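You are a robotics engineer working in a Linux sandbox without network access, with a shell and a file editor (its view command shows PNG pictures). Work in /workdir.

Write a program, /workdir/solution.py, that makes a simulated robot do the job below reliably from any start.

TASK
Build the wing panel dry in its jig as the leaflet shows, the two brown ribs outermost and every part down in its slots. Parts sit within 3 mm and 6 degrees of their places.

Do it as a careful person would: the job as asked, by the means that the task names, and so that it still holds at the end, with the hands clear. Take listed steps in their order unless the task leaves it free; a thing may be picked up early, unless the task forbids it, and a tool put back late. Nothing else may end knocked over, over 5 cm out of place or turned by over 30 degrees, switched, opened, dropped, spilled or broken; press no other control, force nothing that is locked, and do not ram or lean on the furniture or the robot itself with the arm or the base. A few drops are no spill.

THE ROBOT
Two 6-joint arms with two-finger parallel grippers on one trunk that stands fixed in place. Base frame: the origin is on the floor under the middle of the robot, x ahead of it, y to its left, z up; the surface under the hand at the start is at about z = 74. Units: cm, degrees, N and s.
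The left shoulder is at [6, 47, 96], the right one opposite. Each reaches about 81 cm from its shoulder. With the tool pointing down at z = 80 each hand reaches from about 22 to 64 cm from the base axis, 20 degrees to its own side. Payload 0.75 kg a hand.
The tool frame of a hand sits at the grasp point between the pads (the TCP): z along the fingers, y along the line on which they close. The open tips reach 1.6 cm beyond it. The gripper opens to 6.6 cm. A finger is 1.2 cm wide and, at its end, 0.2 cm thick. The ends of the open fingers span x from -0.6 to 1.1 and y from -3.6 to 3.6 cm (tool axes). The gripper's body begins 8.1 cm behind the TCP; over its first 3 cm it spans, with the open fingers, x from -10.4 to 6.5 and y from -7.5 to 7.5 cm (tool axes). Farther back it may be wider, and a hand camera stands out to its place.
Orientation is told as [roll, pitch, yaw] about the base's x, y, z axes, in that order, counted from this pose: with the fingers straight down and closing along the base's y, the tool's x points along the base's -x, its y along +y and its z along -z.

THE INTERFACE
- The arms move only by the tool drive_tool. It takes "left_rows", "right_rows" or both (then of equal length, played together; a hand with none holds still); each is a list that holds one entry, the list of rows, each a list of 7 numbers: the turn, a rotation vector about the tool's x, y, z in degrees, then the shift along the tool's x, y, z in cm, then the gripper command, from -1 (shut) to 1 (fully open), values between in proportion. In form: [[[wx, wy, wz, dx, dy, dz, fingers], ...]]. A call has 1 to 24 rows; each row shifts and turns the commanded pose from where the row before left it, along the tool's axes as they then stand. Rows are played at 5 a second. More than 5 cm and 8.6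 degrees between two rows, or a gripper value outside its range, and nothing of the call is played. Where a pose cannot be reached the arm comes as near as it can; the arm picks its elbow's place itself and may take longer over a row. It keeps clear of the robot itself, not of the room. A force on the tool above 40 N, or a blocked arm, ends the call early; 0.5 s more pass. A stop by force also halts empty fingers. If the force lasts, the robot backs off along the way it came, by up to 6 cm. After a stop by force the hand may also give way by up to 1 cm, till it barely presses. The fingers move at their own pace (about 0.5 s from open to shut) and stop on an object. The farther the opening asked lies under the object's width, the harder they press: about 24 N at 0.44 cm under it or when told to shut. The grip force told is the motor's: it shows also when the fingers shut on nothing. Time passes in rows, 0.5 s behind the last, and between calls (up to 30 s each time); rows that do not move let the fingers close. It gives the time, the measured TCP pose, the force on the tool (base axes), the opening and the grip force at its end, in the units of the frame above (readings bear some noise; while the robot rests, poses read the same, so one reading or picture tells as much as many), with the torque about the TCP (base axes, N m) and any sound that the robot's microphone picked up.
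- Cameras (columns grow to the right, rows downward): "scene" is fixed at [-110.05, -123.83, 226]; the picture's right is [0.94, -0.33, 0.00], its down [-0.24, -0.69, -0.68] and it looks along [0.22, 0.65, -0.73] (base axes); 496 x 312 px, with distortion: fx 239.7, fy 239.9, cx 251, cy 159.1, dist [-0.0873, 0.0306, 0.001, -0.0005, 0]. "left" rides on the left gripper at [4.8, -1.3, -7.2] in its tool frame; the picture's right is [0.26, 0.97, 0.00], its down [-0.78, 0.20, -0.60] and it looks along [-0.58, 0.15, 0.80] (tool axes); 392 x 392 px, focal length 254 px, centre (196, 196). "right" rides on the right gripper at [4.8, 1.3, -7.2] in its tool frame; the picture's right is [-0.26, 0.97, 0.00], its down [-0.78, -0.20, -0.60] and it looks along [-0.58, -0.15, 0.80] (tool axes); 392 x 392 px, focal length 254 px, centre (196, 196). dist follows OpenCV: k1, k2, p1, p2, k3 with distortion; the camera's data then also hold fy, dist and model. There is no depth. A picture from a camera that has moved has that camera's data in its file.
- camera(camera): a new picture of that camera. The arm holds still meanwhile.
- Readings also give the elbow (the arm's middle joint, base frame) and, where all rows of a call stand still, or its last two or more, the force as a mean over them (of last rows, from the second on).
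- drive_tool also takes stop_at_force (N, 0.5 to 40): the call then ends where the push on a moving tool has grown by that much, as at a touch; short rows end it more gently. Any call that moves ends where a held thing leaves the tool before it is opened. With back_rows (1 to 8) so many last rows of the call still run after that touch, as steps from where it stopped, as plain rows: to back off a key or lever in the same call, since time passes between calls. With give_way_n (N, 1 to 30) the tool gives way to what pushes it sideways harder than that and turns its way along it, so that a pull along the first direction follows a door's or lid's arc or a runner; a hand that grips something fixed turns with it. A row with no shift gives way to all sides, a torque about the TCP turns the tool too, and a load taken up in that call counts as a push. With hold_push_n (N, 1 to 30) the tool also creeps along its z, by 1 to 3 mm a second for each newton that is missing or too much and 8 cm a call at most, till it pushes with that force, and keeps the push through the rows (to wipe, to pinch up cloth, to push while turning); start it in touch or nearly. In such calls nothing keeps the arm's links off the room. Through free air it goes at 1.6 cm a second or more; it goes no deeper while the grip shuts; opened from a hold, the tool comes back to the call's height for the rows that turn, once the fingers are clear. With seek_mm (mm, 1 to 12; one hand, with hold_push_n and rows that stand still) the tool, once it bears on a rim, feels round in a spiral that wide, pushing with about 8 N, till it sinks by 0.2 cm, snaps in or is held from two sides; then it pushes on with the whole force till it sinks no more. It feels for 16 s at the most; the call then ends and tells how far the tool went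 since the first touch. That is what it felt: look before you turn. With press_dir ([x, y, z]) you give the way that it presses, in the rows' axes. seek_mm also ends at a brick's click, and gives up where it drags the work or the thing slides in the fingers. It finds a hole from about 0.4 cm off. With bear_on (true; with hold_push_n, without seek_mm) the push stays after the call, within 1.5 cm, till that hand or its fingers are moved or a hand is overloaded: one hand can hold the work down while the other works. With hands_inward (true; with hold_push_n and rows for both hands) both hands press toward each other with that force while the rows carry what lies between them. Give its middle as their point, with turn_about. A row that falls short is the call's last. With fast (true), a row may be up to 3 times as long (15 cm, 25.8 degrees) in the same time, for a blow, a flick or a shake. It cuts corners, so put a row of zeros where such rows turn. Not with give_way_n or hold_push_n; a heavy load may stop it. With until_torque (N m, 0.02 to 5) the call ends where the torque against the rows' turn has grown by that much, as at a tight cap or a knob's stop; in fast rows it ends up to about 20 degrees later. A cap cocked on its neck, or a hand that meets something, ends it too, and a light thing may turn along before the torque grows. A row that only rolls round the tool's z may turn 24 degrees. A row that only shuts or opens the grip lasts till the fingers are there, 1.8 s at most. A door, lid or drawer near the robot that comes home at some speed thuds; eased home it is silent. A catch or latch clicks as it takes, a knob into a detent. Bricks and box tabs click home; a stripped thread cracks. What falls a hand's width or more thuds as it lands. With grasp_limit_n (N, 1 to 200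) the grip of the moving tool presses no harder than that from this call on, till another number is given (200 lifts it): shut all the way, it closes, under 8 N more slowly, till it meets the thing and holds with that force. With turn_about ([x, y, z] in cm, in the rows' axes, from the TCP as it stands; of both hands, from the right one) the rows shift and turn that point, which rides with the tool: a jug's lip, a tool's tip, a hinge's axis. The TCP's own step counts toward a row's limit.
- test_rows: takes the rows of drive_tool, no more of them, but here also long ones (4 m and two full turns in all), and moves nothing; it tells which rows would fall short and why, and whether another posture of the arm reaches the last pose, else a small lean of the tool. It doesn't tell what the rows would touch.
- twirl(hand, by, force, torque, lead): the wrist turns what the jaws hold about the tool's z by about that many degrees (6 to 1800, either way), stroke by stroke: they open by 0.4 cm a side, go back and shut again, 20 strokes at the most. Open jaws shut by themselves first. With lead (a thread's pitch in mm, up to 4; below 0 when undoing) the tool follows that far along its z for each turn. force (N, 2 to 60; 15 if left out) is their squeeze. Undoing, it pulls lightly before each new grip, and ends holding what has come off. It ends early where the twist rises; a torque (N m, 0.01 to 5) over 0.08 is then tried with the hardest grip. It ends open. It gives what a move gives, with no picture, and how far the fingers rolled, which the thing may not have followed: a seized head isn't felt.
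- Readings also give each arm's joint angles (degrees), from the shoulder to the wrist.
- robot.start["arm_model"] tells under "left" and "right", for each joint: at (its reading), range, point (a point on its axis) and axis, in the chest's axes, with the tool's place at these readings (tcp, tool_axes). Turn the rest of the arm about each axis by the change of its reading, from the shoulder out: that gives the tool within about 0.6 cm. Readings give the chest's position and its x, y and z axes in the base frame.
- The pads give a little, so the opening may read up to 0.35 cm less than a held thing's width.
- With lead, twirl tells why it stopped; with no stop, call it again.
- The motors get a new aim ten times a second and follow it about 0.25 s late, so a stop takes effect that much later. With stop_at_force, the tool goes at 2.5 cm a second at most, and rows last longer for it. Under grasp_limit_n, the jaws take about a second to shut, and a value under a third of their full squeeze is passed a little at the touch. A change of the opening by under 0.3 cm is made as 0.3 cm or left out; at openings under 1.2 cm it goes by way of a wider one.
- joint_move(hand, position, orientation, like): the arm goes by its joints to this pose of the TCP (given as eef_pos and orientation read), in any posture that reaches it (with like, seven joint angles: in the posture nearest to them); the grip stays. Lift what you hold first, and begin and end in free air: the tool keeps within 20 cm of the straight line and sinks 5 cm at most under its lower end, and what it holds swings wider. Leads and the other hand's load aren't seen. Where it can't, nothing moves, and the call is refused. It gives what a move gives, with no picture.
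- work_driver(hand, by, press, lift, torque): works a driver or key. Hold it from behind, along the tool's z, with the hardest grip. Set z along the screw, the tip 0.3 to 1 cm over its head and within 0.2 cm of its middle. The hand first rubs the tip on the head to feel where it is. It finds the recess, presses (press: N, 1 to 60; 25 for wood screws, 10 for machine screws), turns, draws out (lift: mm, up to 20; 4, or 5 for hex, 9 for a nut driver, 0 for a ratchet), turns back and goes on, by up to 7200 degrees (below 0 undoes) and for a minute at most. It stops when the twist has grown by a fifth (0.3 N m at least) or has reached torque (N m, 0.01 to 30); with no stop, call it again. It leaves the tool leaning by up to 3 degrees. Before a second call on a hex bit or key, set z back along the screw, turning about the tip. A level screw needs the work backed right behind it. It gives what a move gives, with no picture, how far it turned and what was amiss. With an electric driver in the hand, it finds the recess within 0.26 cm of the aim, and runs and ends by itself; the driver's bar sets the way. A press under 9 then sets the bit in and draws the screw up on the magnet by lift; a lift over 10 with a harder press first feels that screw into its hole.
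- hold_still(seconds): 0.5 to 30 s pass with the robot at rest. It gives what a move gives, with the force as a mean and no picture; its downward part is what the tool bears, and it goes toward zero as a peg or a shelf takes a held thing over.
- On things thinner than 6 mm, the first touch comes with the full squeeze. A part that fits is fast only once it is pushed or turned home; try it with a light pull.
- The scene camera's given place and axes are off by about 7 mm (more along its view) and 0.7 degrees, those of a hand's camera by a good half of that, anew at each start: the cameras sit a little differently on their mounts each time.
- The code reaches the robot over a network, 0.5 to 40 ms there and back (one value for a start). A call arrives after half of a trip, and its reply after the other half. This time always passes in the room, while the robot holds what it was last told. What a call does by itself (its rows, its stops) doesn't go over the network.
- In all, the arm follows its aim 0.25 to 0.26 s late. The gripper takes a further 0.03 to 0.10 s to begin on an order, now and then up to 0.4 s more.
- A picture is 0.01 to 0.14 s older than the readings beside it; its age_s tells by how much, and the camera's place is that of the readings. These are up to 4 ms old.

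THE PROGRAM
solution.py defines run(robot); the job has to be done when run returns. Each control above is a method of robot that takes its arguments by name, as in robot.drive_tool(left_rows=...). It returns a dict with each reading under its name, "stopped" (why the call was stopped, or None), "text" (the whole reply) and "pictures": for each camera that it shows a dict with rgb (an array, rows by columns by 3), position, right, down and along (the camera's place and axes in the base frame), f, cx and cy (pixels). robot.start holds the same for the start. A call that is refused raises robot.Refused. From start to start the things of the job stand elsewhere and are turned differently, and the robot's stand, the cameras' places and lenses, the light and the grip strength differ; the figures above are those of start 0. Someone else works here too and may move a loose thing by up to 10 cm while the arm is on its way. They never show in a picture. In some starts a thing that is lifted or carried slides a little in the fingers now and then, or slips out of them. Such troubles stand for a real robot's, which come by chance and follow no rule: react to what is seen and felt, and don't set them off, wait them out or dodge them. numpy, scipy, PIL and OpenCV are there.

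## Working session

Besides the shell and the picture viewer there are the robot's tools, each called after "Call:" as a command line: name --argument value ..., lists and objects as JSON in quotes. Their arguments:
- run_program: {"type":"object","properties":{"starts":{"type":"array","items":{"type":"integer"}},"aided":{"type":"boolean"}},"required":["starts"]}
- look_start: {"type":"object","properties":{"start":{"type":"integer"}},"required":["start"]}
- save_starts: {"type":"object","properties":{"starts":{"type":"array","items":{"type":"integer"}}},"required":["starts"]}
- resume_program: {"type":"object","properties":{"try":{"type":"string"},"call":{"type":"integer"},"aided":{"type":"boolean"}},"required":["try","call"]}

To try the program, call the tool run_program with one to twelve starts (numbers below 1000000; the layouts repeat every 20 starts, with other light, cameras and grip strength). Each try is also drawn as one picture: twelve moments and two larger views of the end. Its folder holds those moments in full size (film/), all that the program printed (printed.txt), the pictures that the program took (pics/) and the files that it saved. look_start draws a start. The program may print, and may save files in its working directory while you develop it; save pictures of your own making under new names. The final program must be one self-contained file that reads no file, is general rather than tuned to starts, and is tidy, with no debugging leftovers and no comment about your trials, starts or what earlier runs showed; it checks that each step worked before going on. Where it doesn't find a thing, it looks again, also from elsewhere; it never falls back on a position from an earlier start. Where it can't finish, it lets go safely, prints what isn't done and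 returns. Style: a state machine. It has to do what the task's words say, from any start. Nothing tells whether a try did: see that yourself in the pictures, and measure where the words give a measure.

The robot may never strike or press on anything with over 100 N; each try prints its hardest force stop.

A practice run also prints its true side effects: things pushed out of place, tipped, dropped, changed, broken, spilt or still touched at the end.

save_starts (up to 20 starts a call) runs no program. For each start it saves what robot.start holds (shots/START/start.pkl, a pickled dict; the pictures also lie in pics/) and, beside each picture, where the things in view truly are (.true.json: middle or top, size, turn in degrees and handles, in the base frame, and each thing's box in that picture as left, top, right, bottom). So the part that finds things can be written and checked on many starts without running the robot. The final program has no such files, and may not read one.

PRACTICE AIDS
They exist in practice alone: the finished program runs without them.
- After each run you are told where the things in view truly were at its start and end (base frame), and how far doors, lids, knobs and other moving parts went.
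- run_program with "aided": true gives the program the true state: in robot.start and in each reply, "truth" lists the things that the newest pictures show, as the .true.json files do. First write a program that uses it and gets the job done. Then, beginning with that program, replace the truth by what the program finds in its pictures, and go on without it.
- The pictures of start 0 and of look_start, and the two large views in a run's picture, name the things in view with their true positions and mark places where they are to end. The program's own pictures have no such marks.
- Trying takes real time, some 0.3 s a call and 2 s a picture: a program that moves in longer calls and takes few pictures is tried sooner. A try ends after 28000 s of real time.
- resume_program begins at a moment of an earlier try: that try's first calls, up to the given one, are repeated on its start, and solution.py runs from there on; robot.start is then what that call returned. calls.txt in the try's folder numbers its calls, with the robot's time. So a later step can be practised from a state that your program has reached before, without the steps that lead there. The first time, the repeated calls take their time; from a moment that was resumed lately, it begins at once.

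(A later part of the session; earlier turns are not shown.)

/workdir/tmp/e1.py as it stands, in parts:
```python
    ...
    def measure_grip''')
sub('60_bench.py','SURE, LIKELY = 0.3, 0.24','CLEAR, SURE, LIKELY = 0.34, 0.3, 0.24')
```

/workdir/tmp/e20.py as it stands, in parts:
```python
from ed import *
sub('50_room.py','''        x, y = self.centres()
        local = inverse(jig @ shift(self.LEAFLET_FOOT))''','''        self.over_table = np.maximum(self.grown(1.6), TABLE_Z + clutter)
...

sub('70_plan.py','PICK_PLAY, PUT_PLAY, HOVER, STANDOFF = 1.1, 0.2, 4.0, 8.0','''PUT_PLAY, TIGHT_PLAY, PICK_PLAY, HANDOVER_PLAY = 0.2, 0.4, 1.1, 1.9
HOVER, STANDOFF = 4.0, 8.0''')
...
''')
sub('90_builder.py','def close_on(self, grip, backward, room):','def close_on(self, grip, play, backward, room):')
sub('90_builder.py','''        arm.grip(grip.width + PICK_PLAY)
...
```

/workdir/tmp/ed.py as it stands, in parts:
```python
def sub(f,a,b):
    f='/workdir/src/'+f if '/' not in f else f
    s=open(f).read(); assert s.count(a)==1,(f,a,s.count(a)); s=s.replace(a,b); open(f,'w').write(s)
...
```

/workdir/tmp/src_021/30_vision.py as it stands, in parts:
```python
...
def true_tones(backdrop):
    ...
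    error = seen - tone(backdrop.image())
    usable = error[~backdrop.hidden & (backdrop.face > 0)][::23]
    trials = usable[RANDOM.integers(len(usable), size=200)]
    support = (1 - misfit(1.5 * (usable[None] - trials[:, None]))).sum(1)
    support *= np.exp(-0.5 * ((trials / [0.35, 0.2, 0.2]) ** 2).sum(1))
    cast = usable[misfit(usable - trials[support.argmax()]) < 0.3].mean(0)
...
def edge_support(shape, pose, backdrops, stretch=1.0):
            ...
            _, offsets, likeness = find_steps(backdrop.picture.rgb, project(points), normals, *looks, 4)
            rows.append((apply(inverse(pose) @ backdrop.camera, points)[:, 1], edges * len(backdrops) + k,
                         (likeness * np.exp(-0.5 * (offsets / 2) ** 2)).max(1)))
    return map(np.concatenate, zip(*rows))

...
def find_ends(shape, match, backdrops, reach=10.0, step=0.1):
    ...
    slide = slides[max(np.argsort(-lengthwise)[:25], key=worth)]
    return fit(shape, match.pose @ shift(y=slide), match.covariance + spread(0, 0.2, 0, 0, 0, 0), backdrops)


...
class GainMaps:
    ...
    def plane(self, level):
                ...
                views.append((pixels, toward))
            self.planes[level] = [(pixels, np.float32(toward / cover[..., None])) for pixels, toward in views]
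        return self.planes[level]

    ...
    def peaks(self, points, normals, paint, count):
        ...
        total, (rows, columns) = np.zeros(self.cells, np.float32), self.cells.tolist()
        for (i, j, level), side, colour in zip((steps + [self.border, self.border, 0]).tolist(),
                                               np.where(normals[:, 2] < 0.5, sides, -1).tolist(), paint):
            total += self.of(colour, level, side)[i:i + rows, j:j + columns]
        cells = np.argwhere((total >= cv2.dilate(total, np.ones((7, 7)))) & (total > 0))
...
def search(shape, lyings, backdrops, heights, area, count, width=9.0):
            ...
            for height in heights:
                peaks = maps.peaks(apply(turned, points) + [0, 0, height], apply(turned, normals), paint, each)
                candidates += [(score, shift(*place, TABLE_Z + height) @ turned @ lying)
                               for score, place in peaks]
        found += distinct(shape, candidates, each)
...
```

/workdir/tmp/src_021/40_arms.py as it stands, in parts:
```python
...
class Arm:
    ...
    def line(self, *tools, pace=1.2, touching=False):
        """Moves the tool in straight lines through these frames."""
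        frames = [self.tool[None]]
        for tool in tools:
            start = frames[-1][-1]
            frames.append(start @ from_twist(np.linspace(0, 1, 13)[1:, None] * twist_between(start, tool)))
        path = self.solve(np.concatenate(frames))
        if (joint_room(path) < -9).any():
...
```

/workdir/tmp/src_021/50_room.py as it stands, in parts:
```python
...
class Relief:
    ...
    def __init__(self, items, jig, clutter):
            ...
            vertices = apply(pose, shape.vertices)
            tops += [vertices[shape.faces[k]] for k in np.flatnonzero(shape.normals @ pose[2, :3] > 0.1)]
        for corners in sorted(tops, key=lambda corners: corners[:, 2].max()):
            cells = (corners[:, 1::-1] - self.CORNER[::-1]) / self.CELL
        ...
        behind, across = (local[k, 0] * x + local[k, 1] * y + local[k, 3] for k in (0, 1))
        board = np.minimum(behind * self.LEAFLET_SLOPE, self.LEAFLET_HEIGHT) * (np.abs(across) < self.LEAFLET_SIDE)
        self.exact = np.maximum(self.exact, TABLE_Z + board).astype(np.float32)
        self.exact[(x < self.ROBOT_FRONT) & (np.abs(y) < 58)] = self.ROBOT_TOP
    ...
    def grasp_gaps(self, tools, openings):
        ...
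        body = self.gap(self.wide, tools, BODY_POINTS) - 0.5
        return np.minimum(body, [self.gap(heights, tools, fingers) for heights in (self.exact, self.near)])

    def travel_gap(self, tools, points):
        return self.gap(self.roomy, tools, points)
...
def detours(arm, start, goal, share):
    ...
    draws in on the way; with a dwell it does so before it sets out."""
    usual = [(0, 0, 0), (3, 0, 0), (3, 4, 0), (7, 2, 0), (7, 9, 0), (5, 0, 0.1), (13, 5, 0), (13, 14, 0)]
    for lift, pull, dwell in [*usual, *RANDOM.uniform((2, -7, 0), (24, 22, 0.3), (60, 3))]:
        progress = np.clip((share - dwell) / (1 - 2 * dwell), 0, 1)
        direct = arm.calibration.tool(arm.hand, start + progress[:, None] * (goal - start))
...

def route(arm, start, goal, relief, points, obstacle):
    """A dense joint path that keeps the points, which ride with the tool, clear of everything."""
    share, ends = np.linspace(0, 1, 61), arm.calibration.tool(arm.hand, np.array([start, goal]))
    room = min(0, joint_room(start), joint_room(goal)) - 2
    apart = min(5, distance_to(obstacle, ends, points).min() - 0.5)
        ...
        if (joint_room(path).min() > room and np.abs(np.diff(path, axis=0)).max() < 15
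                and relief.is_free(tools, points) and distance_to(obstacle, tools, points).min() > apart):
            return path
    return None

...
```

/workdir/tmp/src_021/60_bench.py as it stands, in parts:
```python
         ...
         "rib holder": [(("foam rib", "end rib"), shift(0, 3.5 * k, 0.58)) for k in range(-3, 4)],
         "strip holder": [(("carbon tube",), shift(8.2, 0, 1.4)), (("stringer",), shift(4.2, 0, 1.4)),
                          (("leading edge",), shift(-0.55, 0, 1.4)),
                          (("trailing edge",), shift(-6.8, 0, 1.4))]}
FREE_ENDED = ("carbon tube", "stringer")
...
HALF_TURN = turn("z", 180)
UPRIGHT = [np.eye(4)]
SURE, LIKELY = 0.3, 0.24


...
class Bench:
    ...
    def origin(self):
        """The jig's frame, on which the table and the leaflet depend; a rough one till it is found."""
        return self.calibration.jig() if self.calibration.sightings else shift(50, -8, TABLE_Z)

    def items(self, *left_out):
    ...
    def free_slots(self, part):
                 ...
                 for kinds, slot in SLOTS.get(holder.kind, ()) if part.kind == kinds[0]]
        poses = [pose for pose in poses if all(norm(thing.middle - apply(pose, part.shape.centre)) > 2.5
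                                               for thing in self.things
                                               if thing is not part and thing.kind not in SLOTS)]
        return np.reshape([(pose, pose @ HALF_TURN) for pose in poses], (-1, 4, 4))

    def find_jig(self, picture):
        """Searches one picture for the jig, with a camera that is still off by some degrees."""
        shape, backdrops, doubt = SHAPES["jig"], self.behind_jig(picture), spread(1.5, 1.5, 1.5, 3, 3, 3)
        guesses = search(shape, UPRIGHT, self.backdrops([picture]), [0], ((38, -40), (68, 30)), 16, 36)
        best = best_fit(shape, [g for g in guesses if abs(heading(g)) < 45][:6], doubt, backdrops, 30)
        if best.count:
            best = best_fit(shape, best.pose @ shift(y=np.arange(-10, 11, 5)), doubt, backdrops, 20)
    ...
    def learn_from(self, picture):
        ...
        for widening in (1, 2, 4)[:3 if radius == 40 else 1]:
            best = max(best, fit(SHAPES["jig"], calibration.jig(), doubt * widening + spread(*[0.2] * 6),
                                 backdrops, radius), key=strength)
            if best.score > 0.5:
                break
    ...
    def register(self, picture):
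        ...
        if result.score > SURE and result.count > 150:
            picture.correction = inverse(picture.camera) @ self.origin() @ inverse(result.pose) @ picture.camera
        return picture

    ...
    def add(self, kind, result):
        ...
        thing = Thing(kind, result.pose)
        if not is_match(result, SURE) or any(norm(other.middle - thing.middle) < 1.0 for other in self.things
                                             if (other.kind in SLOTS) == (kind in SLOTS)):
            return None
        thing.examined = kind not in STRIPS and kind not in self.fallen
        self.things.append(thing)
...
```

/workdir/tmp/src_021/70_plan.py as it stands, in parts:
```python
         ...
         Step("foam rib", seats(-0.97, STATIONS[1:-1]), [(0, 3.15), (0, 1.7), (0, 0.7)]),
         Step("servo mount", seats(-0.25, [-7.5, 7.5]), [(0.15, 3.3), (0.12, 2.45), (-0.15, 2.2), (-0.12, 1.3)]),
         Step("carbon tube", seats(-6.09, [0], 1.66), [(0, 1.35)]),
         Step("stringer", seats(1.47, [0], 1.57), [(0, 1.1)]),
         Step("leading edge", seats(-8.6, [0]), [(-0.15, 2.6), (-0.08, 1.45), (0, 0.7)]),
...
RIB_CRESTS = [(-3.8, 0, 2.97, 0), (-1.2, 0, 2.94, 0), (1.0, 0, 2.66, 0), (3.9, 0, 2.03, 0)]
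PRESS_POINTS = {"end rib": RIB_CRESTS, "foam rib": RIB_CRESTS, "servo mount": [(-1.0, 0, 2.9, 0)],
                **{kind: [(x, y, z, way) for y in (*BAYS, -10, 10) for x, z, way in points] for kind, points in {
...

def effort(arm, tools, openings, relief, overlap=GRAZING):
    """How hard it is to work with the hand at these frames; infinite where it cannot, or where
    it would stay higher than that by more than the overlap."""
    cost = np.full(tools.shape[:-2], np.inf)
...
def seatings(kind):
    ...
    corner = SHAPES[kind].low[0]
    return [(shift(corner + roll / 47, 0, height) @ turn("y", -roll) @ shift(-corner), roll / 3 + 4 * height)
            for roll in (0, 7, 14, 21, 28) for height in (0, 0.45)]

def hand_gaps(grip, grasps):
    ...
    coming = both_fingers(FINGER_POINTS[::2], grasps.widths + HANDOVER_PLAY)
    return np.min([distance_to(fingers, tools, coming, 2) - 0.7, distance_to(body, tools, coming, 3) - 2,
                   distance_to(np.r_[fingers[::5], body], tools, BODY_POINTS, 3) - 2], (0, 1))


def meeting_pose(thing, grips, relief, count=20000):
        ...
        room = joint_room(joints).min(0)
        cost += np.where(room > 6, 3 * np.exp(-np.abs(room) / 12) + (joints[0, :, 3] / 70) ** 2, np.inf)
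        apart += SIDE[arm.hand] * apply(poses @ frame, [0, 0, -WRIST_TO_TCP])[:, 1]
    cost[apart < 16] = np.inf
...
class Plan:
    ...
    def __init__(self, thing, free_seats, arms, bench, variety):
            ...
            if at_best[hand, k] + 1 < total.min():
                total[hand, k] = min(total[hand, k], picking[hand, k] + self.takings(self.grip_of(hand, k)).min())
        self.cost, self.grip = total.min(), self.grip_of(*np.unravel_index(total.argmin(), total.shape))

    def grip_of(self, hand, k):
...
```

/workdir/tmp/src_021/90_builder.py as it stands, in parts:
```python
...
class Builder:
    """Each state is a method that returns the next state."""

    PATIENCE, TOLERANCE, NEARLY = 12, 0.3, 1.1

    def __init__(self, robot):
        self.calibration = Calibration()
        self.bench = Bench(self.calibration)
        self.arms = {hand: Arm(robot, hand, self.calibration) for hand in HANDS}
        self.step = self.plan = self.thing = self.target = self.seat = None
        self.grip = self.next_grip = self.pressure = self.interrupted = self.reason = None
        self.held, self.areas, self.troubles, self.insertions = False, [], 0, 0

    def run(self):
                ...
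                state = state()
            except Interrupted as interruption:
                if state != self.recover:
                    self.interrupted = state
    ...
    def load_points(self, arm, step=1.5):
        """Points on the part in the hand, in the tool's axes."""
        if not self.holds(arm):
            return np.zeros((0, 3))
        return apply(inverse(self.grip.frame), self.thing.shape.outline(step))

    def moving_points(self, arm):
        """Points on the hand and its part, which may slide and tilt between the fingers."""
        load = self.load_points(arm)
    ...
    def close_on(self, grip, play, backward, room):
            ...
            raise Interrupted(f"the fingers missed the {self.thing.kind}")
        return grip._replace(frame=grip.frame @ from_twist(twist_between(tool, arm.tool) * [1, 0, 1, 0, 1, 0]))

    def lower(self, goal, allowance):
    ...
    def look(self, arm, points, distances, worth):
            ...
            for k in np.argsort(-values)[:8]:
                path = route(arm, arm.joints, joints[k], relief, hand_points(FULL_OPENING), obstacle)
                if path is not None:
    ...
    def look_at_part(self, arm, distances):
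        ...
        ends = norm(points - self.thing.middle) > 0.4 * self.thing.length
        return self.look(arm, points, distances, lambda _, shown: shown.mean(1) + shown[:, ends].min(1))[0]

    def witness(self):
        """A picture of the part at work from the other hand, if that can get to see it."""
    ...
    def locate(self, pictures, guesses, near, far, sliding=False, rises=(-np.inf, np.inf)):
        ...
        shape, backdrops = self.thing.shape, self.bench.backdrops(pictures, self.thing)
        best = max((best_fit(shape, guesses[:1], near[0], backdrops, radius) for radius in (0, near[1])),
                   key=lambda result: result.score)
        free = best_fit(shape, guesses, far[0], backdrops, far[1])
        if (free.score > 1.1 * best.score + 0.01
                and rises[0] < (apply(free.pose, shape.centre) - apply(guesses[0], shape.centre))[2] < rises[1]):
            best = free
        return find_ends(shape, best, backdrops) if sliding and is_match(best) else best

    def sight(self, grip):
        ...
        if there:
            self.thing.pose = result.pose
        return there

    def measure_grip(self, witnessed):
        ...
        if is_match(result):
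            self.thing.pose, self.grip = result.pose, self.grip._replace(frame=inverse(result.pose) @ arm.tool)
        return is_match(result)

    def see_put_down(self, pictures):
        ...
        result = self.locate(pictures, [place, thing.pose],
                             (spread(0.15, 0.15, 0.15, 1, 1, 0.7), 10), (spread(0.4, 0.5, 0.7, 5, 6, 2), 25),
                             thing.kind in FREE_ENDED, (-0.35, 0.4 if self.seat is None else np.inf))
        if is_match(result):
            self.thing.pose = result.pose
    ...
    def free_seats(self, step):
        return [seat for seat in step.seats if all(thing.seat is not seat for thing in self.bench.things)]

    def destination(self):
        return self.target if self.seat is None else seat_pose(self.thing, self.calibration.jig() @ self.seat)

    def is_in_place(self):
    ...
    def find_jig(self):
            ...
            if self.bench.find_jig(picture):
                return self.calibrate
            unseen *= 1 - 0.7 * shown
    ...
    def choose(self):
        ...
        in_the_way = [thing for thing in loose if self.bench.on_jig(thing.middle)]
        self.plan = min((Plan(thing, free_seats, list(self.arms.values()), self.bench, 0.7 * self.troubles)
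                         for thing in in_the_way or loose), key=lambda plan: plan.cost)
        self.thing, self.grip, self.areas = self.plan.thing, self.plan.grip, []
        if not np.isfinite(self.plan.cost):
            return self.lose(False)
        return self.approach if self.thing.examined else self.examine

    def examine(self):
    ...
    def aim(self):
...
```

```bash
cd /workdir/tmp && cp ../solution.py final_before.py && cat > e_wrap.py <<'EOF'
from ed import *
V,A,R,B,P,U='30_vision.py','40_arms.py','50_room.py','60_bench.py','70_plan.py','90_builder.py'
sub(V,'''            rows.append((apply(inverse(pose) @ backdrop.camera, points)[:, 1], edges * len(backdrops) + k,
''','''            rows.append((apply(inverse(pose) @ backdrop.camera, points)[:, 1],
                         edges * len(backdrops) + k,
''')
sub(V,'''    return fit(shape, match.pose @ shift(y=slide), match.covariance + spread(0, 0.2, 0, 0, 0, 0), backdrops)
''','''    doubt = match.covariance + spread(0, 0.2, 0, 0, 0, 0)
    return fit(shape, match.pose @ shift(y=slide), doubt, backdrops)
''')
sub(V,'''[(pixels, np.float32(toward / cover[..., None])) for pixels, toward in views]''',
'''[(pixels, np.float32(toward / cover[..., None]))
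                                  for pixels, toward in views]''')
sub(V,'''        for (i, j, level), side, colour in zip((steps + [self.border, self.border, 0]).tolist(),
                                               np.where(normals[:, 2] < 0.5, sides, -1).tolist(), paint):
''','''        steps, sides = steps + [self.border, self.border, 0], np.where(normals[:, 2] < 0.5, sides, -1)
        for (i, j, level), side, colour in zip(steps.tolist(), sides.tolist(), paint):
''')
sub(V,'''                peaks = maps.peaks(apply(turned, points) + [0, 0, height], apply(turned, normals), paint, each)
''','''                peaks = maps.peaks(apply(turned, points) + [0, 0, height], apply(turned, normals),
                                   paint, each)
''')
sub(V,'''    usable = error[~backdrop.hidden & (backdrop.face > 0)][::23]
''','''    usable = error[~backdrop.hidden & (backdrop.face > 0)][::23]
    if not len(usable):
        return seen, misfit(error)
''')
open('/workdir/src/'+V,'a').write('\n\n')
sub(A,'''            frames.append(start @ from_twist(np.linspace(0, 1, 13)[1:, None] * twist_between(start, tool)))
''','''            frames.append(start @ from_twist(shares * twist_between(start, tool)))
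''')
sub(A,'''        frames = [self.tool[None]]
''','''        frames, shares = [self.tool[None]], np.linspace(0, 1, 13)[1:, None]
''')
sub(R,'''            tops += [vertices[shape.faces[k]] for k in np.flatnonzero(shape.normals @ pose[2, :3] > 0.1)]
''','''            upward = np.flatnonzero(shape.normals @ pose[2, :3] > 0.1)
            tops += [vertices[shape.faces[k]] for k in upward]
''')
sub(R,'''        board = np.minimum(behind * self.LEAFLET_SLOPE, self.LEAFLET_HEIGHT) * (np.abs(across) < self.LEAFLET_SIDE)
''','''        board = (np.minimum(behind * self.LEAFLET_SLOPE, self.LEAFLET_HEIGHT)
                 * (np.abs(across) < self.LEAFLET_SIDE))
''')
sub(R,'''        return np.minimum(body, [self.gap(heights, tools, fingers) for heights in (self.exact, self.near)])
''','''        return np.minimum(body, [self.gap(heights, tools, fingers)
                                 for heights in (self.exact, self.near)])
''')
sub(R,'''    usual = [(0, 0, 0), (3, 0, 0), (3, 4, 0), (7, 2, 0), (7, 9, 0), (5, 0, 0.1), (13, 5, 0), (13, 14, 0)]
''','''    usual = [(0, 0, 0), (3, 0, 0), (3, 4, 0), (7, 2, 0), (7, 9, 0), (5, 0, 0.1),
             (13, 5, 0), (13, 14, 0)]
''')
sub(R,'''                and relief.is_free(tools, points) and distance_to(obstacle, tools, points).min() > apart):
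''','''                and relief.is_free(tools, points)
                and distance_to(obstacle, tools, points).min() > apart):
''')
s=open('/workdir/src/'+R).read(); open('/workdir/src/'+R,'w').write(s.rstrip('\n')+'\n')
sub(B,'''         "strip holder": [(("carbon tube",), shift(8.2, 0, 1.4)), (("stringer",), shift(4.2, 0, 1.4)),
''','''         "strip holder": [(("carbon tube",), shift(8.2, 0, 1.4)),
                          (("stringer",), shift(4.2, 0, 1.4)),
''')
sub(B,'''UPRIGHT = [np.eye(4)]
''','''UPRIGHT = [np.eye(4)]
WORK_AREA = np.array([(32, -40), (68, 24)])
''')
sub(B,'''        """The jig's frame, on which the table and the leaflet depend; a rough one till it is found."""
        return self.calibration.jig() if self.calibration.sightings else shift(50, -8, TABLE_Z)
''','''        """The frame on which the table and the leaflet depend: the jig's, or while that is being
        searched for, the middle of the area before the robot."""
        if self.calibration.sightings:
            return self.calibration.jig()
        return shift(*WORK_AREA.mean(0), TABLE_Z)
''')
sub(B,'''        poses = [pose for pose in poses if all(norm(thing.middle - apply(pose, part.shape.centre)) > 2.5
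                                               for thing in self.things
                                               if thing is not part and thing.kind not in SLOTS)]
''','''        others = [thing for thing in self.things if thing is not part and thing.kind not in SLOTS]
        poses = [pose for pose in poses
                 if all(norm(other.middle - apply(pose, part.shape.centre)) > 2.5 for other in others)]
''')
sub(B,'''        shape, backdrops, doubt = SHAPES["jig"], self.behind_jig(picture), spread(1.5, 1.5, 1.5, 3, 3, 3)
        guesses = search(shape, UPRIGHT, self.backdrops([picture]), [0], ((38, -40), (68, 30)), 16, 36)
        best = best_fit(shape, [g for g in guesses if abs(heading(g)) < 45][:6], doubt, backdrops, 30)
''','''        shape, doubt = SHAPES["jig"], spread(1.5, 1.5, 1.5, 3, 3, 3)
        guesses = search(shape, UPRIGHT, self.backdrops([picture]), [0], WORK_AREA, 16, 36)
        guesses = [guess for guess in guesses if abs(heading(guess)) < 45]
        backdrops = self.behind_jig(picture)
        best = best_fit(shape, guesses[:6], doubt, backdrops, 30)
''')
sub(B,'''            best = max(best, fit(SHAPES["jig"], calibration.jig(), doubt * widening + spread(*[0.2] * 6),
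                                 backdrops, radius), key=strength)
''','''            result = fit(SHAPES["jig"], calibration.jig(), doubt * widening + spread(*[0.2] * 6),
                         backdrops, radius)
            best = max(best, result, key=strength)
''')
sub(B,'''            picture.correction = inverse(picture.camera) @ self.origin() @ inverse(result.pose) @ picture.camera
''','''            true_camera = self.origin() @ inverse(result.pose) @ picture.camera
            picture.correction = inverse(picture.camera) @ true_camera
''')
sub(B,'''        if not is_match(result, SURE) or any(norm(other.middle - thing.middle) < 1.0 for other in self.things
                                             if (other.kind in SLOTS) == (kind in SLOTS)):
            return None
''','''        peers = [other for other in self.things if (other.kind in SLOTS) == (kind in SLOTS)]
        if not is_match(result, SURE) or any(norm(peer.middle - thing.middle) < 1.0 for peer in peers):
            return None
''')
sub(P,'''         Step("servo mount", seats(-0.25, [-7.5, 7.5]), [(0.15, 3.3), (0.12, 2.45), (-0.15, 2.2), (-0.12, 1.3)]),
''','''         Step("servo mount", seats(-0.25, [-7.5, 7.5]),
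              [(0.15, 3.3), (0.12, 2.45), (-0.15, 2.2), (-0.12, 1.3)]),
''')
between(P,'''PRESS_POINTS = {''','''

def effort''','''STRIP_CRESTS = {"main spar": [(0, 2.9, 0)], "rear spar": [(0, 1.8, 0)], "carbon tube": [(0, 1.0, 0)],
                "stringer": [(0, 0.8, 0)], "leading edge": [(0.5, 2.09, 0)],
                "trailing edge": [(-1.2, 1.1, 0), (1.2, 0.45, 0), (2.1, -0.2, -1), (-1.9, 0.9, 1)]}
PRESS_POINTS = {"end rib": RIB_CRESTS, "foam rib": RIB_CRESTS, "servo mount": [(-1.0, 0, 2.9, 0)],
                **{kind: [(x, y, z, way) for y in (*BAYS, -10, 10) for x, z, way in crests]
                   for kind, crests in STRIP_CRESTS.items()}}
''')
sub(P,'''    return [(shift(corner + roll / 47, 0, height) @ turn("y", -roll) @ shift(-corner), roll / 3 + 4 * height)
            for roll''','''    return [(shift(corner + roll / 47, 0, height) @ turn("y", -roll) @ shift(-corner),
             roll / 3 + 4 * height) for roll''')
sub(P,'''    return np.min([distance_to(fingers, tools, coming, 2) - 0.7, distance_to(body, tools, coming, 3) - 2,
''','''    return np.min([distance_to(fingers, tools, coming, 2) - 0.7,
                   distance_to(body, tools, coming, 3) - 2,
''')
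sub(P,'''        cost += np.where(room > 6, 3 * np.exp(-np.abs(room) / 12) + (joints[0, :, 3] / 70) ** 2, np.inf)
''','''        strain = 3 * np.exp(-np.abs(room) / 12) + (joints[0, :, 3] / 70) ** 2
        cost += np.where(room > 6, strain, np.inf)
''')
sub(P,'''                total[hand, k] = min(total[hand, k], picking[hand, k] + self.takings(self.grip_of(hand, k)).min())
        self.cost, self.grip = total.min(), self.grip_of(*np.unravel_index(total.argmin(), total.shape))
''','''                handed_over = picking[hand, k] + self.takings(self.grip_of(hand, k)).min()
                total[hand, k] = min(total[hand, k], handed_over)
        self.cost = total.min()
        self.grip = self.grip_of(*np.unravel_index(total.argmin(), total.shape))
''')
sub(U,'''        return grip._replace(frame=grip.frame @ from_twist(twist_between(tool, arm.tool) * [1, 0, 1, 0, 1, 0]))
''','''        along_pads = twist_between(tool, arm.tool) * [1, 0, 1, 0, 1, 0]
        return grip._replace(frame=grip.frame @ from_twist(along_pads))
''')
sub(U,'''        return self.look(arm, points, distances, lambda _, shown: shown.mean(1) + shown[:, ends].min(1))[0]
''','''        return self.look(arm, points, distances,
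                         lambda _, shown: shown.mean(1) + shown[:, ends].min(1))[0]
''')
sub(U,'''        best = max((best_fit(shape, guesses[:1], near[0], backdrops, radius) for radius in (0, near[1])),
                   key=lambda result: result.score)
''','''        results = [best_fit(shape, guesses[:1], near[0], backdrops, radius) for radius in (0, near[1])]
        best = max(results, key=lambda result: result.score)
''')
sub(U,'''        if (free.score > 1.1 * best.score + 0.01
                and rises[0] < (apply(free.pose, shape.centre) - apply(guesses[0], shape.centre))[2] < rises[1]):
            best = free
''','''        if free.score > 1.1 * best.score + 0.01:
            rise = apply(free.pose, shape.centre)[2] - apply(guesses[0], shape.centre)[2]
            best = free if rises[0] < rise < rises[1] else best
''')
sub(U,'''            self.thing.pose, self.grip = result.pose, self.grip._replace(frame=inverse(result.pose) @ arm.tool)
''','''            self.thing.pose = result.pose
            self.grip = self.grip._replace(frame=inverse(result.pose) @ arm.tool)
''')
sub(U,'''                             (spread(0.15, 0.15, 0.15, 1, 1, 0.7), 10), (spread(0.4, 0.5, 0.7, 5, 6, 2), 25),
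''','''                             (spread(0.15, 0.15, 0.15, 1, 1, 0.7), 10),
                             (spread(0.4, 0.5, 0.7, 5, 6, 2), 25),
''')
sub(U,'''        return [seat for seat in step.seats if all(thing.seat is not seat for thing in self.bench.things)]
''','''        return [seat for seat in step.seats
                if all(thing.seat is not seat for thing in self.bench.things)]
''')
sub(U,'''        return self.target if self.seat is None else seat_pose(self.thing, self.calibration.jig() @ self.seat)
''','''        if self.seat is None:
            return self.target
        return seat_pose(self.thing, self.calibration.jig() @ self.seat)
''')
sub(U,'''        self.plan = min((Plan(thing, free_seats, list(self.arms.values()), self.bench, 0.7 * self.troubles)
                         for thing in in_the_way or loose), key=lambda plan: plan.cost)
''','''        plans = (Plan(thing, free_seats, list(self.arms.values()), self.bench, 0.7 * self.troubles)
                 for thing in in_the_way or loose)
        self.plan = min(plans, key=lambda plan: plan.cost)
''')
sub(U,'''        pictures = [self.look_at_part(arm, (18, 30)) for _ in range(2 + (thing.kind in self.bench.fallen))]
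''','''        views = 3 if thing.kind in self.bench.fallen else 2
        pictures = [self.look_at_part(arm, (18, 30)) for _ in range(views)]
''')
sub(U,'''        self.grip = self.close_on(self.next_grip, HANDOVER_PLAY, -(self.thing.pose @ frame)[:3, 2], np.inf)
''','''        backward = -(self.thing.pose @ frame)[:3, 2]
        self.grip = self.close_on(self.next_grip, HANDOVER_PLAY, backward, np.inf)
''')
sub(U,'''        if not self.see_put_down([self.bench.register(self.look_at_part(arm, (14, 26))) for _ in range(3)]):
''','''        pictures = [self.bench.register(self.look_at_part(arm, (14, 26))) for _ in range(3)]
        if not self.see_put_down(pictures):
''')
sub(U,'''            self.pressure = pressing(thing, self.destination(), list(self.arms.values()), self.bench.relief(thing))
''','''            self.pressure = pressing(thing, self.destination(), list(self.arms.values()),
                                     self.bench.relief(thing))
''')
sub(U,'''        for thing in [thing for thing in self.bench.things if thing.seat is not None and thing.doubts < 2]:
''','''        seated = [thing for thing in self.bench.things if thing.seat is not None and thing.doubts < 2]
        for thing in seated:
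''')
sub(U,'''            if not self.holds(arm) and arm.opening < FULL_OPENING:
                arm.grip(min(max(arm.width + 0.8, 1.3), FULL_OPENING))
            if not self.holds(arm) and distance_to(self.obstacle(arm), arm.tool, self.moving_points(arm)) < 3:
                arm.line(arm.tool @ shift(z=-STANDOFF), touching=True)
''','''            if not self.holds(arm):
                if arm.opening < FULL_OPENING:
                    arm.grip(min(max(arm.width + 0.8, 1.3), FULL_OPENING))
                if distance_to(self.obstacle(arm), arm.tool, self.moving_points(arm)) < 3:
                    arm.line(arm.tool @ shift(z=-STANDOFF), touching=True)
''')
sub(U,'''        if self.interrupted in (self.pick, self.carry, self.hold_out, self.take_over, self.aim, self.insert):
''','''        if self.interrupted in (self.pick, self.carry, self.hold_out, self.take_over, self.aim,
                                self.insert):
''')
sub(U,'''        left = [f"{step.kind} ({len(self.free_seats(step))})" for step in STEPS if self.free_seats(step)]
''','''        left = [f"{step.kind} ({len(self.free_seats(step))})"
                for step in STEPS if self.free_seats(step)]
''')
EOF
python3 e_wrap.py && cd .. && ./mk final && awk 'length($0)>104 {print FILENAME":"FNR": "$0}' src/*.py; grep -n "backward" src/90_builder.py
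```

```text
2427 solution.py
src/30_vision.py:364:         self.gains = [colour_gains(b, palette, int(min(width * FOCAL / (b.camera[2, 3] - TABLE_Z), 301)))
src/90_builder.py:94:         path = route(arm, arm.joints, joints, self.relief(), self.moving_points(arm), self.obstacle(arm))
113:    def close_on(self, grip, play, backward, room):
114:        """Comes at the part against the backward direction and shuts the fingers on it. They
119:        ready = shift(*backward * min((corners @ backward).max() + 0.5, 3.5)) @ tool
415:        backward = -(self.thing.pose @ frame)[:3, 2]
416:        self.grip = self.close_on(self.next_grip, HANDOVER_PLAY, backward, np.inf)
```

```bash
cd /workdir/tmp && cat > e_doc.py <<'EOF'
from ed import *
V,A,R,B,P,U='30_vision.py','40_arms.py','50_room.py','60_bench.py','70_plan.py','90_builder.py'
sub(V,'''        self.gains = [colour_gains(b, palette, int(min(width * FOCAL / (b.camera[2, 3] - TABLE_Z), 301)))
                      for b in backdrops]
''','''        widths = [min(width * FOCAL / (backdrop.camera[2, 3] - TABLE_Z), 301) for backdrop in backdrops]
        self.gains = [colour_gains(backdrop, palette, int(pixels))
                      for backdrop, pixels in zip(backdrops, widths)]
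''')
sub(U,'''        path = route(arm, arm.joints, joints, self.relief(), self.moving_points(arm), self.obstacle(arm))
''','''        path = route(arm, joints, self.relief(), self.moving_points(arm), self.obstacle(arm))
''')
sub(U,'route(arm, arm.joints, joints[k], relief','route(arm, joints[k], relief')
sub(R,'''def route(arm, start, goal, relief, points, obstacle):
    """A dense joint path that keeps the points, which ride with the tool, clear of everything."""
    share, ends = np.linspace(0, 1, 61), arm.calibration.tool(arm.hand, np.array([start, goal]))
''','''def route(arm, goal, relief, points, obstacle):
    """A dense joint path that keeps the points, which ride with the tool, clear of everything."""
    start, share = arm.joints, np.linspace(0, 1, 61)
    ends = arm.calibration.tool(arm.hand, np.array([start, goal]))
''')
sub(U,'def close_on(self, grip, play, backward, room):','def close_on(self, grip, play, outward, room):')
sub(U,'against the backward direction','against the outward direction')
sub(U,'shift(*backward * min((corners @ backward).max()','shift(*outward * min((corners @ outward).max()')
sub(U,'        backward = -(self','        outward = -(self')
sub(U,'HANDOVER_PLAY, backward, np.inf','HANDOVER_PLAY, outward, np.inf')
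sub(U,'''    """Each state is a method that returns the next state."""
''','''    """Each state is a method that returns the next state.

    At first:       start > find_jig > calibrate > survey > choose
    For each part:  (examine >) approach > pick > carry > aim > insert > release > inspect > choose
    At last:        check > finish > report

    A part that one grip cannot seat goes by hold_out > take_over, or by a resting place.
    One that sits wrong leads to scrutinise and press, one that is missing to survey, and a
    stopped move to recover. Too many troubles in a row lead to give_up.
    """
''')
sub(U,'''            except Interrupted as interruption:
''','''            except (Interrupted, np.linalg.LinAlgError) as interruption:
''')
def doc(name, text):
    sub(U, f'    def {name}(self):\n', f'    def {name}(self):\n        """{text}"""\n')
doc('find_jig', 'Looks for the jig from one place after another.')
doc('calibrate', 'Has each hand see the jig from the places that tell the most about its errors.')
doc('choose', "Takes up the leaflet's next step with the part that is easiest to bring.")
doc('approach', 'Brings the hand over the part and makes sure that it is still there.')
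doc('pick', 'Grips the part and lifts it out.')
doc('carry', 'Brings the part over its seat, or over a resting place.')
doc('take_over', 'Grips the part with the other hand; only then the first lets go.')
doc('insert', 'Lowers the part stage by stage; lifts it again where it does not go down.')
doc('release', 'Opens the fingers a little and draws them out along the part.')
doc('give_up', 'Has a part that is still held put down before the hands withdraw.')
doc('finish', 'Takes both hands clear of the work.')
EOF
python3 e_doc.py && cd .. && ./mk final && grep -n "route(" dev/*.py | head; cat dev/drop.py; cat dev/par; sed -n 1,60p dev/t_jig.py
```

```text
2449 solution.py


def inject_drops(b, rec, chances, seed=None, most=5):
    rng = np.random.default_rng(seed if seed is not None else int(1e3 * np.abs(rec.start['left_eef_pos']).sum() + 7e2 * np.abs(rec.start['right_eef_pos']).sum()))
    real = rec.r; S = dict(pending=None, done=0)
    plain_pick = Builder.pick
    def pick(s):
        r = plain_pick(s)
        if s.thing.kind not in s.bench.fallen and S['done'] < most and rng.uniform() < chances.get(s.thing.kind, 0): S['pending'] = rng.uniform(0, 0.9); S['done'] += 1
        return r
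    pick.__name__ = 'pick'; Builder.pick = pick
    class Proxy:
        def __getattr__(s, name): return getattr(real, name)
        def drive_tool(s, **k):
            h = next(iter(k))[:-5]
            if S['pending'] is None or not b.holds(b.arms[h]): return real.drive_tool(**k)
            rows = k[h + '_rows'][0]; j = int(S['pending'] * len(rows)); S['pending'] = None
            rows = [list(r) for r in rows[:j + 3]]; wide = float(np.clip(2 * (b.grip.width + 1.2) / 6.6 - 1, -1, 1))
            for r in rows[j:]: r[6] = wide
            real.drive_tool(**{h + '_rows': [rows]})
            r = real.drive_tool(**{h + '_rows': [[[0] * 6 + [wide]] * 3 + [[0] * 6 + [-1]] * 3]})
            r = dict(real.joint_move(hand=h, position=list(r[h + '_eef_pos']), orientation=list(r[h + '_orientation']), like=list(r[h + '_joint angles'])))
            r['stopped'] = f'TEST DROP {b.thing.kind} at {np.round(r[h + "_eef_pos"], 1)}'
            return r
    rec.r = Proxy()
#!/bin/sh
# dev/par script [starts...]: two processes
s=$1; shift; cd /workdir
[ $# -eq 0 ] && set -- 0 1 2 3 4 5 6 7 8 9 10 11 12 13 14 15 16 17 18 19
a=""; b=""; i=0; for k in "$@"; do if [ $((i%2)) -eq 0 ]; then a="$a $k"; else b="$b $k"; fi; i=$((i+1)); done
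export OMP_NUM_THREADS=1 OPENBLAS_NUM_THREADS=1
python3 -u $s $a > tmp/o1 2>&1 & python3 -u $s $b > tmp/o2 2>&1; wait; cat tmp/o1 tmp/o2 | sed 's/array//g; s/np.float64//g; s/np.int64//g'
from lib import *
ims=[]; J={}
for k in range(20):
    S=pickle.load(open(f'shots/{k}/start.pkl','rb')); cal=Calibration(); t=time.time()
    pic=Picture(S['pictures']['right']['rgb'],'right',read_q(S,'right'),S['right_width'],cal)
    B=[Drawing(pic,[TAB])]
    c=search(SHAPES['jig'],np.eye(4),B,[74],lambda p:(abs(p[:,0]-53)<14)&(abs(p[:,1]+8)<28)&(abs(p[:,3])<30),4); t1=time.time()-t
    fits=[]
    for T in c:
        A=adjoint(inverse(T)@pic.camera@shift(z=0)); 
        cov=spread(1.5,1.5,1.0,3,3,3)
        fits.append(fit(SHAPES['jig'],T,cov,B,30))
    f=max(fits,key=lambda f:f.score*f.count**0.5)
    cal.guess_jig(f.pose); 
    cal.learn('right',pic.joints,inverse(pic.camera)@f.pose,f.covariance)
    J[k]=cal.values[36:]
    print(k,DEBUG[-1],[(round(float(f.score),2),f.count) for f in fits],twist_between(shift(0,0,74),f.pose),cal.values[36:],round(t1,1),round(time.time()-t,1))
    ims.append(overlay(pic,[(SHAPES['jig'],cal.jig())],s=1,text=str(k)))
sheet(ims,'tmp/a.png',5); pickle.dump(J,open('tmp/jigs.pkl','wb'))
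```

```bash
cd /workdir && cat > tmp/e3.py <<'EOF'
from ed import *
U='90_builder.py'
sub(U,'''            except (Interrupted, np.linalg.LinAlgError) as interruption:
''','''            except (Interrupted, ValueError) as interruption:  # a move stopped, or a fit broke down
''')
EOF
cd tmp && python3 e3.py && cd .. && ./mk final && cat dev/rec.py dev/lib.py && ls -la runs/021_start112 runs/021_start112/pics | head -30
```

```text
2449 solution.py


# ---- development only
import pickle as _pickle, time as _time, traceback as _tb
_say = print
def print(*a):
    with open('notes.txt', 'a') as f: _say(*a, file=f)
class _Recorder:
    def __init__(s, robot):
        s.r = robot; s.start = robot.start; s.Refused = robot.Refused; s.n = 0; s.clock = 0
        s.f = open('log.pkl', 'wb'); _pickle.dump(('start', {}, robot.start), s.f)
    def __getattr__(s, name):
        def call(**k):
            try: r = getattr(s.r, name)(**k)
            except s.Refused as e:
                _pickle.dump((name, k, str(e)), s.f); print('REFUSED', name, e); raise
            s.n += 1; s.clock = r.get('clock', s.clock)
            _pickle.dump((name, k, r), s.f); s.f.flush()
            if r.get('stopped'): print('  STOPPED', s.n, r['stopped'])
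            return r
        return call
_plain_run = run
def run(robot):
    rec = _Recorder(robot); b = Builder(rec); np.set_printoptions(suppress=True, precision=2, linewidth=200)
    if 'watch' in globals(): watch(b, rec)
    try: b.run()
    except Exception: print(_tb.format_exc()); _say(_tb.format_exc()[-700:])
    _say('seated', sum(t.seat is not None for t in b.bench.things), 'troubles', open('notes.txt').read().count('TROUBLE'), b.reason, 'calls', rec.n, 'clock', rec.clock, 'cpu', round(_time.process_time()))
    _pickle.dump(dict(values=b.calibration.values, sightings=b.calibration.sightings, expected=b.calibration.expected, covariance=b.calibration.covariance,
                      things=[(t.kind, t.pose) for t in b.bench.things], bare=b.bench.bare.astype(np.float16)), open('end.pkl', 'wb'))
import sys,glob,pickle,json,time
sys.path[:0]=['/workdir']
from tools import sheet,zoom,plot
for f in sorted(glob.glob('/workdir/src/*.py')): exec(compile(open(f).read(),f,'exec'))
np.set_printoptions(suppress=True,precision=2,linewidth=200)
NAMES={'main spar':'main spar','rear spar':'rear spar','end rib':'end rib','foam core rib':'foam rib','servo mount':'servo mount','carbon tube':'carbon tube','spruce stringer':'stringer','leading edge strip':'leading edge','trailing edge strip':'trailing edge','spar holder':'spar holder','rib holder':'rib holder','strip holder':'strip holder'}
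def read_q(r,h):
    T=shift(*r[h+'_eef_pos']); T[:3,:3]=Rotation.from_euler('xyz',r[h+'_orientation'],degrees=True).as_matrix()
    return backward(h,T@DOWN)
TAB=(Shape().patch(0,0,-0.02,200,240,'table').finish(),shift(50,0,74))
def overlay(pic,items,back=(TAB,),s=2,gamma=0.8,text=''):
    im=cv2.resize((255*(pic.rgb[:,:,::-1]/255)**gamma).astype(np.uint8),None,fx=s,fy=s,interpolation=cv2.INTER_CUBIC)
    for k,(sh,T) in enumerate(items):
        d=Drawing(pic,list(back)+[x for j,x in enumerate(items) if j!=k])
        P=d.visible_edges(sh,T)[0]
        for u in (project(P)+0.5)*s-0.5: cv2.circle(im,tuple(np.round(u*16).astype(int)),int(6*s),[(0,0,255),(0,255,0),(255,0,255),(0,255,255)][k%4],-1,cv2.LINE_AA,4)
    m=cv2.resize(pic.hidden().astype(np.uint8),None,fx=s,fy=s,interpolation=cv2.INTER_NEAREST)
    cv2.drawContours(im,cv2.findContours(m,cv2.RETR_LIST,cv2.CHAIN_APPROX_NONE)[0],-1,(255,120,0),1)
    cv2.putText(im,text,(5,15),0,0.5,(0,255,255),1)
    return im
def rd(run,start=None):
    d=sorted(glob.glob(f'/workdir/runs/{run:03d}_start{"*" if start is None else start}'))[0]; f=open(d+'/log.pkl','rb'); L=[]
    while True:
        try: L.append(pickle.load(f))
        except (EOFError,pickle.UnpicklingError): break
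    try: E=pickle.load(open(d+'/end.pkl','rb'))
    except Exception: E=None
    return L,E
def restore(E):
    cal=Calibration(); cal.values=E['values']; cal.sightings=E['sightings']; cal.expected=E['expected']; cal.covariance=E['covariance']; return cal
def pictures(L,cal):
    out=[]; last=L[0][2]
    for n,(name,k,r) in enumerate(L):
        if isinstance(r,str): continue
        if name=='camera':
            h=k['camera']; p=Picture(r['pictures'][h]['rgb'],h,read_q(last,h),last[h+'_width'],cal); p.n=n; p.truth=r.get('truth'); p.raw=r['pictures'][h]; out.append(p)
        else: last=r
    return out
def survey_run(k): return rd(9 if k==1 else 10 if k<=10 else 11,k)
def truths(L):
    out={}
    for name,k,r in L:
        if isinstance(r,dict):
            for t in r.get('truth') or []:
                if t['name'] in NAMES: out[(NAMES[t['name']],tuple(np.round(t['centre'][:2])))]=t
    return [(k[0],t) for k,t in out.items()]
def compare(things,T):
    rows=[]
    for th in things:
        c=apply(th.pose,th.shape.centre); cand=[t for k,t in T if k==th.kind]
        if not cand: rows.append((th.kind,c,None,None,None)); continue
        t=min(cand,key=lambda t:norm(np.array(t['centre'])-c)); dy=heading(th.pose)-t['yaw']-90-(90 if th.kind=='strip holder' else 0)*0
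        rows.append((th.kind,c,np.array(t['centre']),dy,t))
    A=np.array([r[1][:2] for r in rows if r[2] is not None]); B=np.array([r[2][:2] for r in rows if r[2] is not None])
    if not len(A): return []
    w=np.ones(len(A)); J=np.zeros((len(A),2,3)); J[:,0,0]=J[:,1,1]=1; J[:,0,2]=-A[:,1]/57.3; J[:,1,2]=(A[:,0]-50)/57.3
    for _ in range(10):
        x=np.linalg.solve(np.einsum('n,nij,nik->jk',w,J,J)+1e-3*np.eye(3),np.einsum('n,nij,ni->j',w,J,B-A)); w=1/(1+(norm(B-A-J@x)/0.15)**2)
    out=[]
    for kind,c,tc,dy,t in rows:
        if tc is None: out.append((kind,None,None)); continue
        e=c+[x[0]-c[1]*x[2]/57.3,x[1]+(c[0]-50)*x[2]/57.3,0]-tc
        per=90 if kind=='strip holder' else 180 if kind in('main spar','rear spar','carbon tube','stringer','spar holder','rib holder','strip holder') else 360
        out.append((kind,e,(dy+x[2]+per/2)%per-per/2))
    return out

def show(back,sh,T,s=3,rot=True):
    P,_,n,*c=back.visible_edges(sh,T); px=project(P)
    if not len(P): return np.zeros((10,10,3),np.uint8)
    lk,off,best=find_steps(back.picture.rgb,px,n,*c,3)
    w=(best*np.exp(-0.5*(off/0.8)**2)).max(1)
    im=cv2.resize((255*(back.picture.rgb[:,:,::-1]/255)**0.7).astype(np.uint8),None,fx=s,fy=s,interpolation=cv2.INTER_CUBIC)
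    md=cv2.resize((255*(back.with_shape(sh,T).image()[:,:,::-1]/255)**0.7).astype(np.uint8),None,fx=s,fy=s,interpolation=cv2.INTER_NEAREST)
    for u,v in zip((px+0.5)*s-0.5,w): cv2.circle(md,tuple(np.round(u).astype(int)),2,(0,int(255*min(1,2*v)),int(255*min(1,2-2*v))),-1)
    lo=(np.clip(px.min(0)-10,0,391)*s).astype(int); hi=(np.clip(px.max(0)+10,0,391)*s).astype(int); w=np.s_[lo[1]:hi[1],lo[0]:hi[0]]
    return np.vstack([im[w],md[w]]) if hi[0]-lo[0]>hi[1]-lo[1] or not rot else np.rot90(np.hstack([im[w],md[w]]),-1).copy()

def moment(run,start,state,n):
    """bench, pictures and the thing at the state that began at call n; poses as after that state"""
    L,E=rd(run,start); d=glob.glob(f'/workdir/runs/{run:03d}_start{start}')[0]; S=pickle.load(open(d+'/snaps.pkl','rb'))
    j=[i for i,s in enumerate(S) if s['n']==n and s['state']==state][0]; s=S[j]; nx=S[min(j+1,len(S)-1)]
    cal=restore(E); cal.values=s['values']; b=Bench(cal); b.things=[Thing(t[0],t[1]) for t in s['things']]
    P=[p for p in pictures(L,cal) if n<p.n<=(nx['n'] if nx is not s else 10**6)]
    for p in P:
        last=[r for nm,k,r in L[:p.n] if nm!='camera' and not isinstance(r,str)][-1]; o='left' if p.hand=='right' else 'right'
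        p.intruders=hand_items(cal.tool(o,read_q(last,o)),last[o+'_width']); p.last=last
    th=b.things[s['index']] if s['index'] is not None else None
    if th and s['grasp'] is not None and P: th.pose=cal.tool(s['hand'],read_q(P[0].last,s['hand']))@inverse(nx['grasp'] if nx['grasp'] is not None else s['grasp'])
    elif th and len(nx['things'])==len(s['things']): th.pose=nx['things'][s['index']][1]
    return b,P,th,s
def dots(back,sh,T,s=2,gamma=0.6,box=None):
    P,_,n,*c=back.visible_edges(sh,T); px=project(P)
    im=cv2.resize((255*(back.picture.rgb[:,:,::-1]/255)**gamma).astype(np.uint8),None,fx=s,fy=s,interpolation=cv2.INTER_CUBIC)
    if len(P):
        lk,off,best=find_steps(back.picture.rgb,px,n,*c,3); w=(best*np.exp(-0.5*(off/0.8)**2)).max(1)
        for u,v in zip((px+0.5)*s-0.5,w): cv2.circle(im,tuple(np.round(u*16).astype(int)),14,(0,int(255*min(1,2*v)),int(255*min(1,2-2*v))),-1,cv2.LINE_AA,4)
    return im if box is None else im[box[1]*s:box[3]*s,box[0]*s:box[2]*s]

def joint_log(L):
    """(n, hand, start measured, commands[], end measured, reply) for drive calls"""
    cmd={}; last=L[0][2]; out=[]
    for n,(name,k,r) in enumerate(L):
        if isinstance(r,str) or name in('camera','start'): continue
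        if name=='joint_move': cmd[k['hand']]=reading_to_frame(k['position'],k['orientation'])
        if name=='drive_tool':
            for h in HANDS:
                if h+'_rows' in k:
                    T=cmd[h]; Q=[backward(h,T)]
                    for row in k[h+'_rows'][0]: T=T@from_twist(np.round(row[3:6]+row[:3],2)); Q.append(backward(h,T))
                    cmd[h]=T if not r['stopped'] else forward(h,read_q(r,h)); out.append((n,h,read_q(last,h),np.array(Q),read_q(r,h),r))
        last=r
    return out

class FakeRobot:
    class Refused(Exception): pass
    def __init__(s,start): s.start=start
def builder_at(run,start,state,n):
    """a Builder as it was when that state began"""
    L,E=rd(run,start); d=glob.glob(f'/workdir/runs/{run:03d}_start{start}')[0]; S=pickle.load(open(d+'/snaps.pkl','rb'))
    s=[s for s in S if s['n']==n and s['state']==state][0]
    last=[r for nm,k,r in L[:n+1] if nm!='camera' and not isinstance(r,str)][-1]
    B=Builder(FakeRobot(last)); cal=B.calibration; cal.values=s['values']; cal.sightings=E['sightings']; cal.expected=E['expected']; cal.covariance=E['covariance']
    B.bench.bare=E['bare'].astype(np.float32)
    for kind,pose,seat,ex in s['things']:
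        t=Thing(kind,pose); t.examined=ex
        if seat is not None: t.seat=[x for st in STEPS for x in st.seats if np.allclose(x,seat)][0]
        B.bench.things.append(t)
    for h,a in B.arms.items(): a.trim,a.command,a.opening=s['arms'][h]; a.in_step=True
    B.step=next((st for st in STEPS if B.free_seats(st)),None); B.snap=s
    if s['index'] is not None: B.thing=B.bench.things[s['index']]
    B.bench.fallen=s.get('fallen',set()); B.areas=s.get('areas',[])
    if s['grasp'] is not None: B.held=True; B.grip=Grip(B.arms[s['hand']],s['grasp'],s.get('width'))
    return B
runs/021_start112:
total 71432
drwxr-xr-x  4 agent agent     4096 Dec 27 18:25 .
drwxr-xr-x 95 agent agent     4096 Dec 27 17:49 ..
-rw-r--r--  1 agent agent    17308 Jan  1  1970 calls.txt
-rw-r--r--  1 agent agent  1000900 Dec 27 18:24 end.pkl
drwxr-xr-x  2 agent agent     4096 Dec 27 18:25 film
-rw-r--r--  1 agent agent  1238409 Jan  1  1970 film.png
-rw-r--r--  1 agent agent 68880318 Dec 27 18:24 log.pkl
-rw-r--r--  1 agent agent    28960 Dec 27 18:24 notes.txt
drwxr-xr-x  2 agent agent    12288 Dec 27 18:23 pics
-rw-r--r--  1 agent agent       93 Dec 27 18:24 printed.txt
-rw-r--r--  1 agent agent  1799028 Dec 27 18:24 snaps.pkl
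-rw-r--r--  1 agent agent   124758 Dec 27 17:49 solution.py

runs/021_start112/pics:
total 32400
drwxr-xr-x 2 agent agent  12288 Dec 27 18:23 .
drwxr-xr-x 4 agent agent   4096 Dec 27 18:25 ..
-rw-r--r-- 1 agent agent    193 Jan  1  1970 000_left.json
-rw-r--r-- 1 agent agent 249674 Jan  1  1970 000_left.png
-rw-r--r-- 1 agent agent    197 Jan  1  1970 000_right.json
-rw-r--r-- 1 agent agent 215309 Jan  1  1970 000_right.png
-rw-r--r-- 1 agent agent    277 Jan  1  1970 000_scene.json
-rw-r--r-- 1 agent agent 220763 Jan  1  1970 000_scene.png
-rw-r--r-- 1 agent agent    197 Jan  1  1970 005_right.json
-rw-r--r-- 1 agent agent 206691 Jan  1  1970 005_right.png
-rw-r--r-- 1 agent agent    200 Jan  1  1970 009_right.json
-rw-r--r-- 1 agent agent 206352 Jan  1  1970 009_right.png
-rw-r--r-- 1 agent agent    195 Jan  1  1970 012_right.json
```

```bash
cd /workdir && cat > dev/t_replay.py <<'EOF'
import sys,pickle,glob,time,numpy as np
src=open('/workdir/solution.py').read().replace('[0], WORK_AREA, 16, 36','[0], ((38, -40), (68, 30)), 16, 36')
for start in sys.argv[1:]:
    g={'__name__':'sol'}; exec(compile(src,'sol','exec'),g)
    f=open(glob.glob(f'/workdir/runs/021_start{start}')[0]+'/log.pkl','rb')
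    class Out(BaseException): pass
    class R:
        class Refused(Exception): pass
        start=pickle.load(f)[2]; n=0; worst=0
        def __getattr__(s,name):
            def call(**k):
                nm,kk,r=pickle.load(f); R.n+=1
                if nm!=name or set(k)!=set(kk): raise Out(f'call {R.n}: {name} vs {nm}')
                for key in k:
                    if isinstance(k[key],str):
                        if k[key]!=kk[key]: raise Out(f'{R.n} {key}')
                    else:
                        a,b=np.array(k[key]),np.array(kk[key])
                        if a.shape!=b.shape or np.abs(a-b).max()>0.05: raise Out(f'call {R.n} {key} differs')
                        R.worst=max(R.worst,np.abs(a-b).max())
                if isinstance(r,str): raise R.Refused(r)
                return r
            return call
    t=time.time()
    try: g['run'](R())
    except Out as e: print('OUT',e)
    print(start,'calls',R.n,'worst',R.worst,round(time.time()-t))
EOF
dev/par dev/t_replay.py 115 120
```

```text
The wing panel is built.
115 calls 734 worst 0 118
The wing panel is built.
120 calls 797 worst 0 125
```

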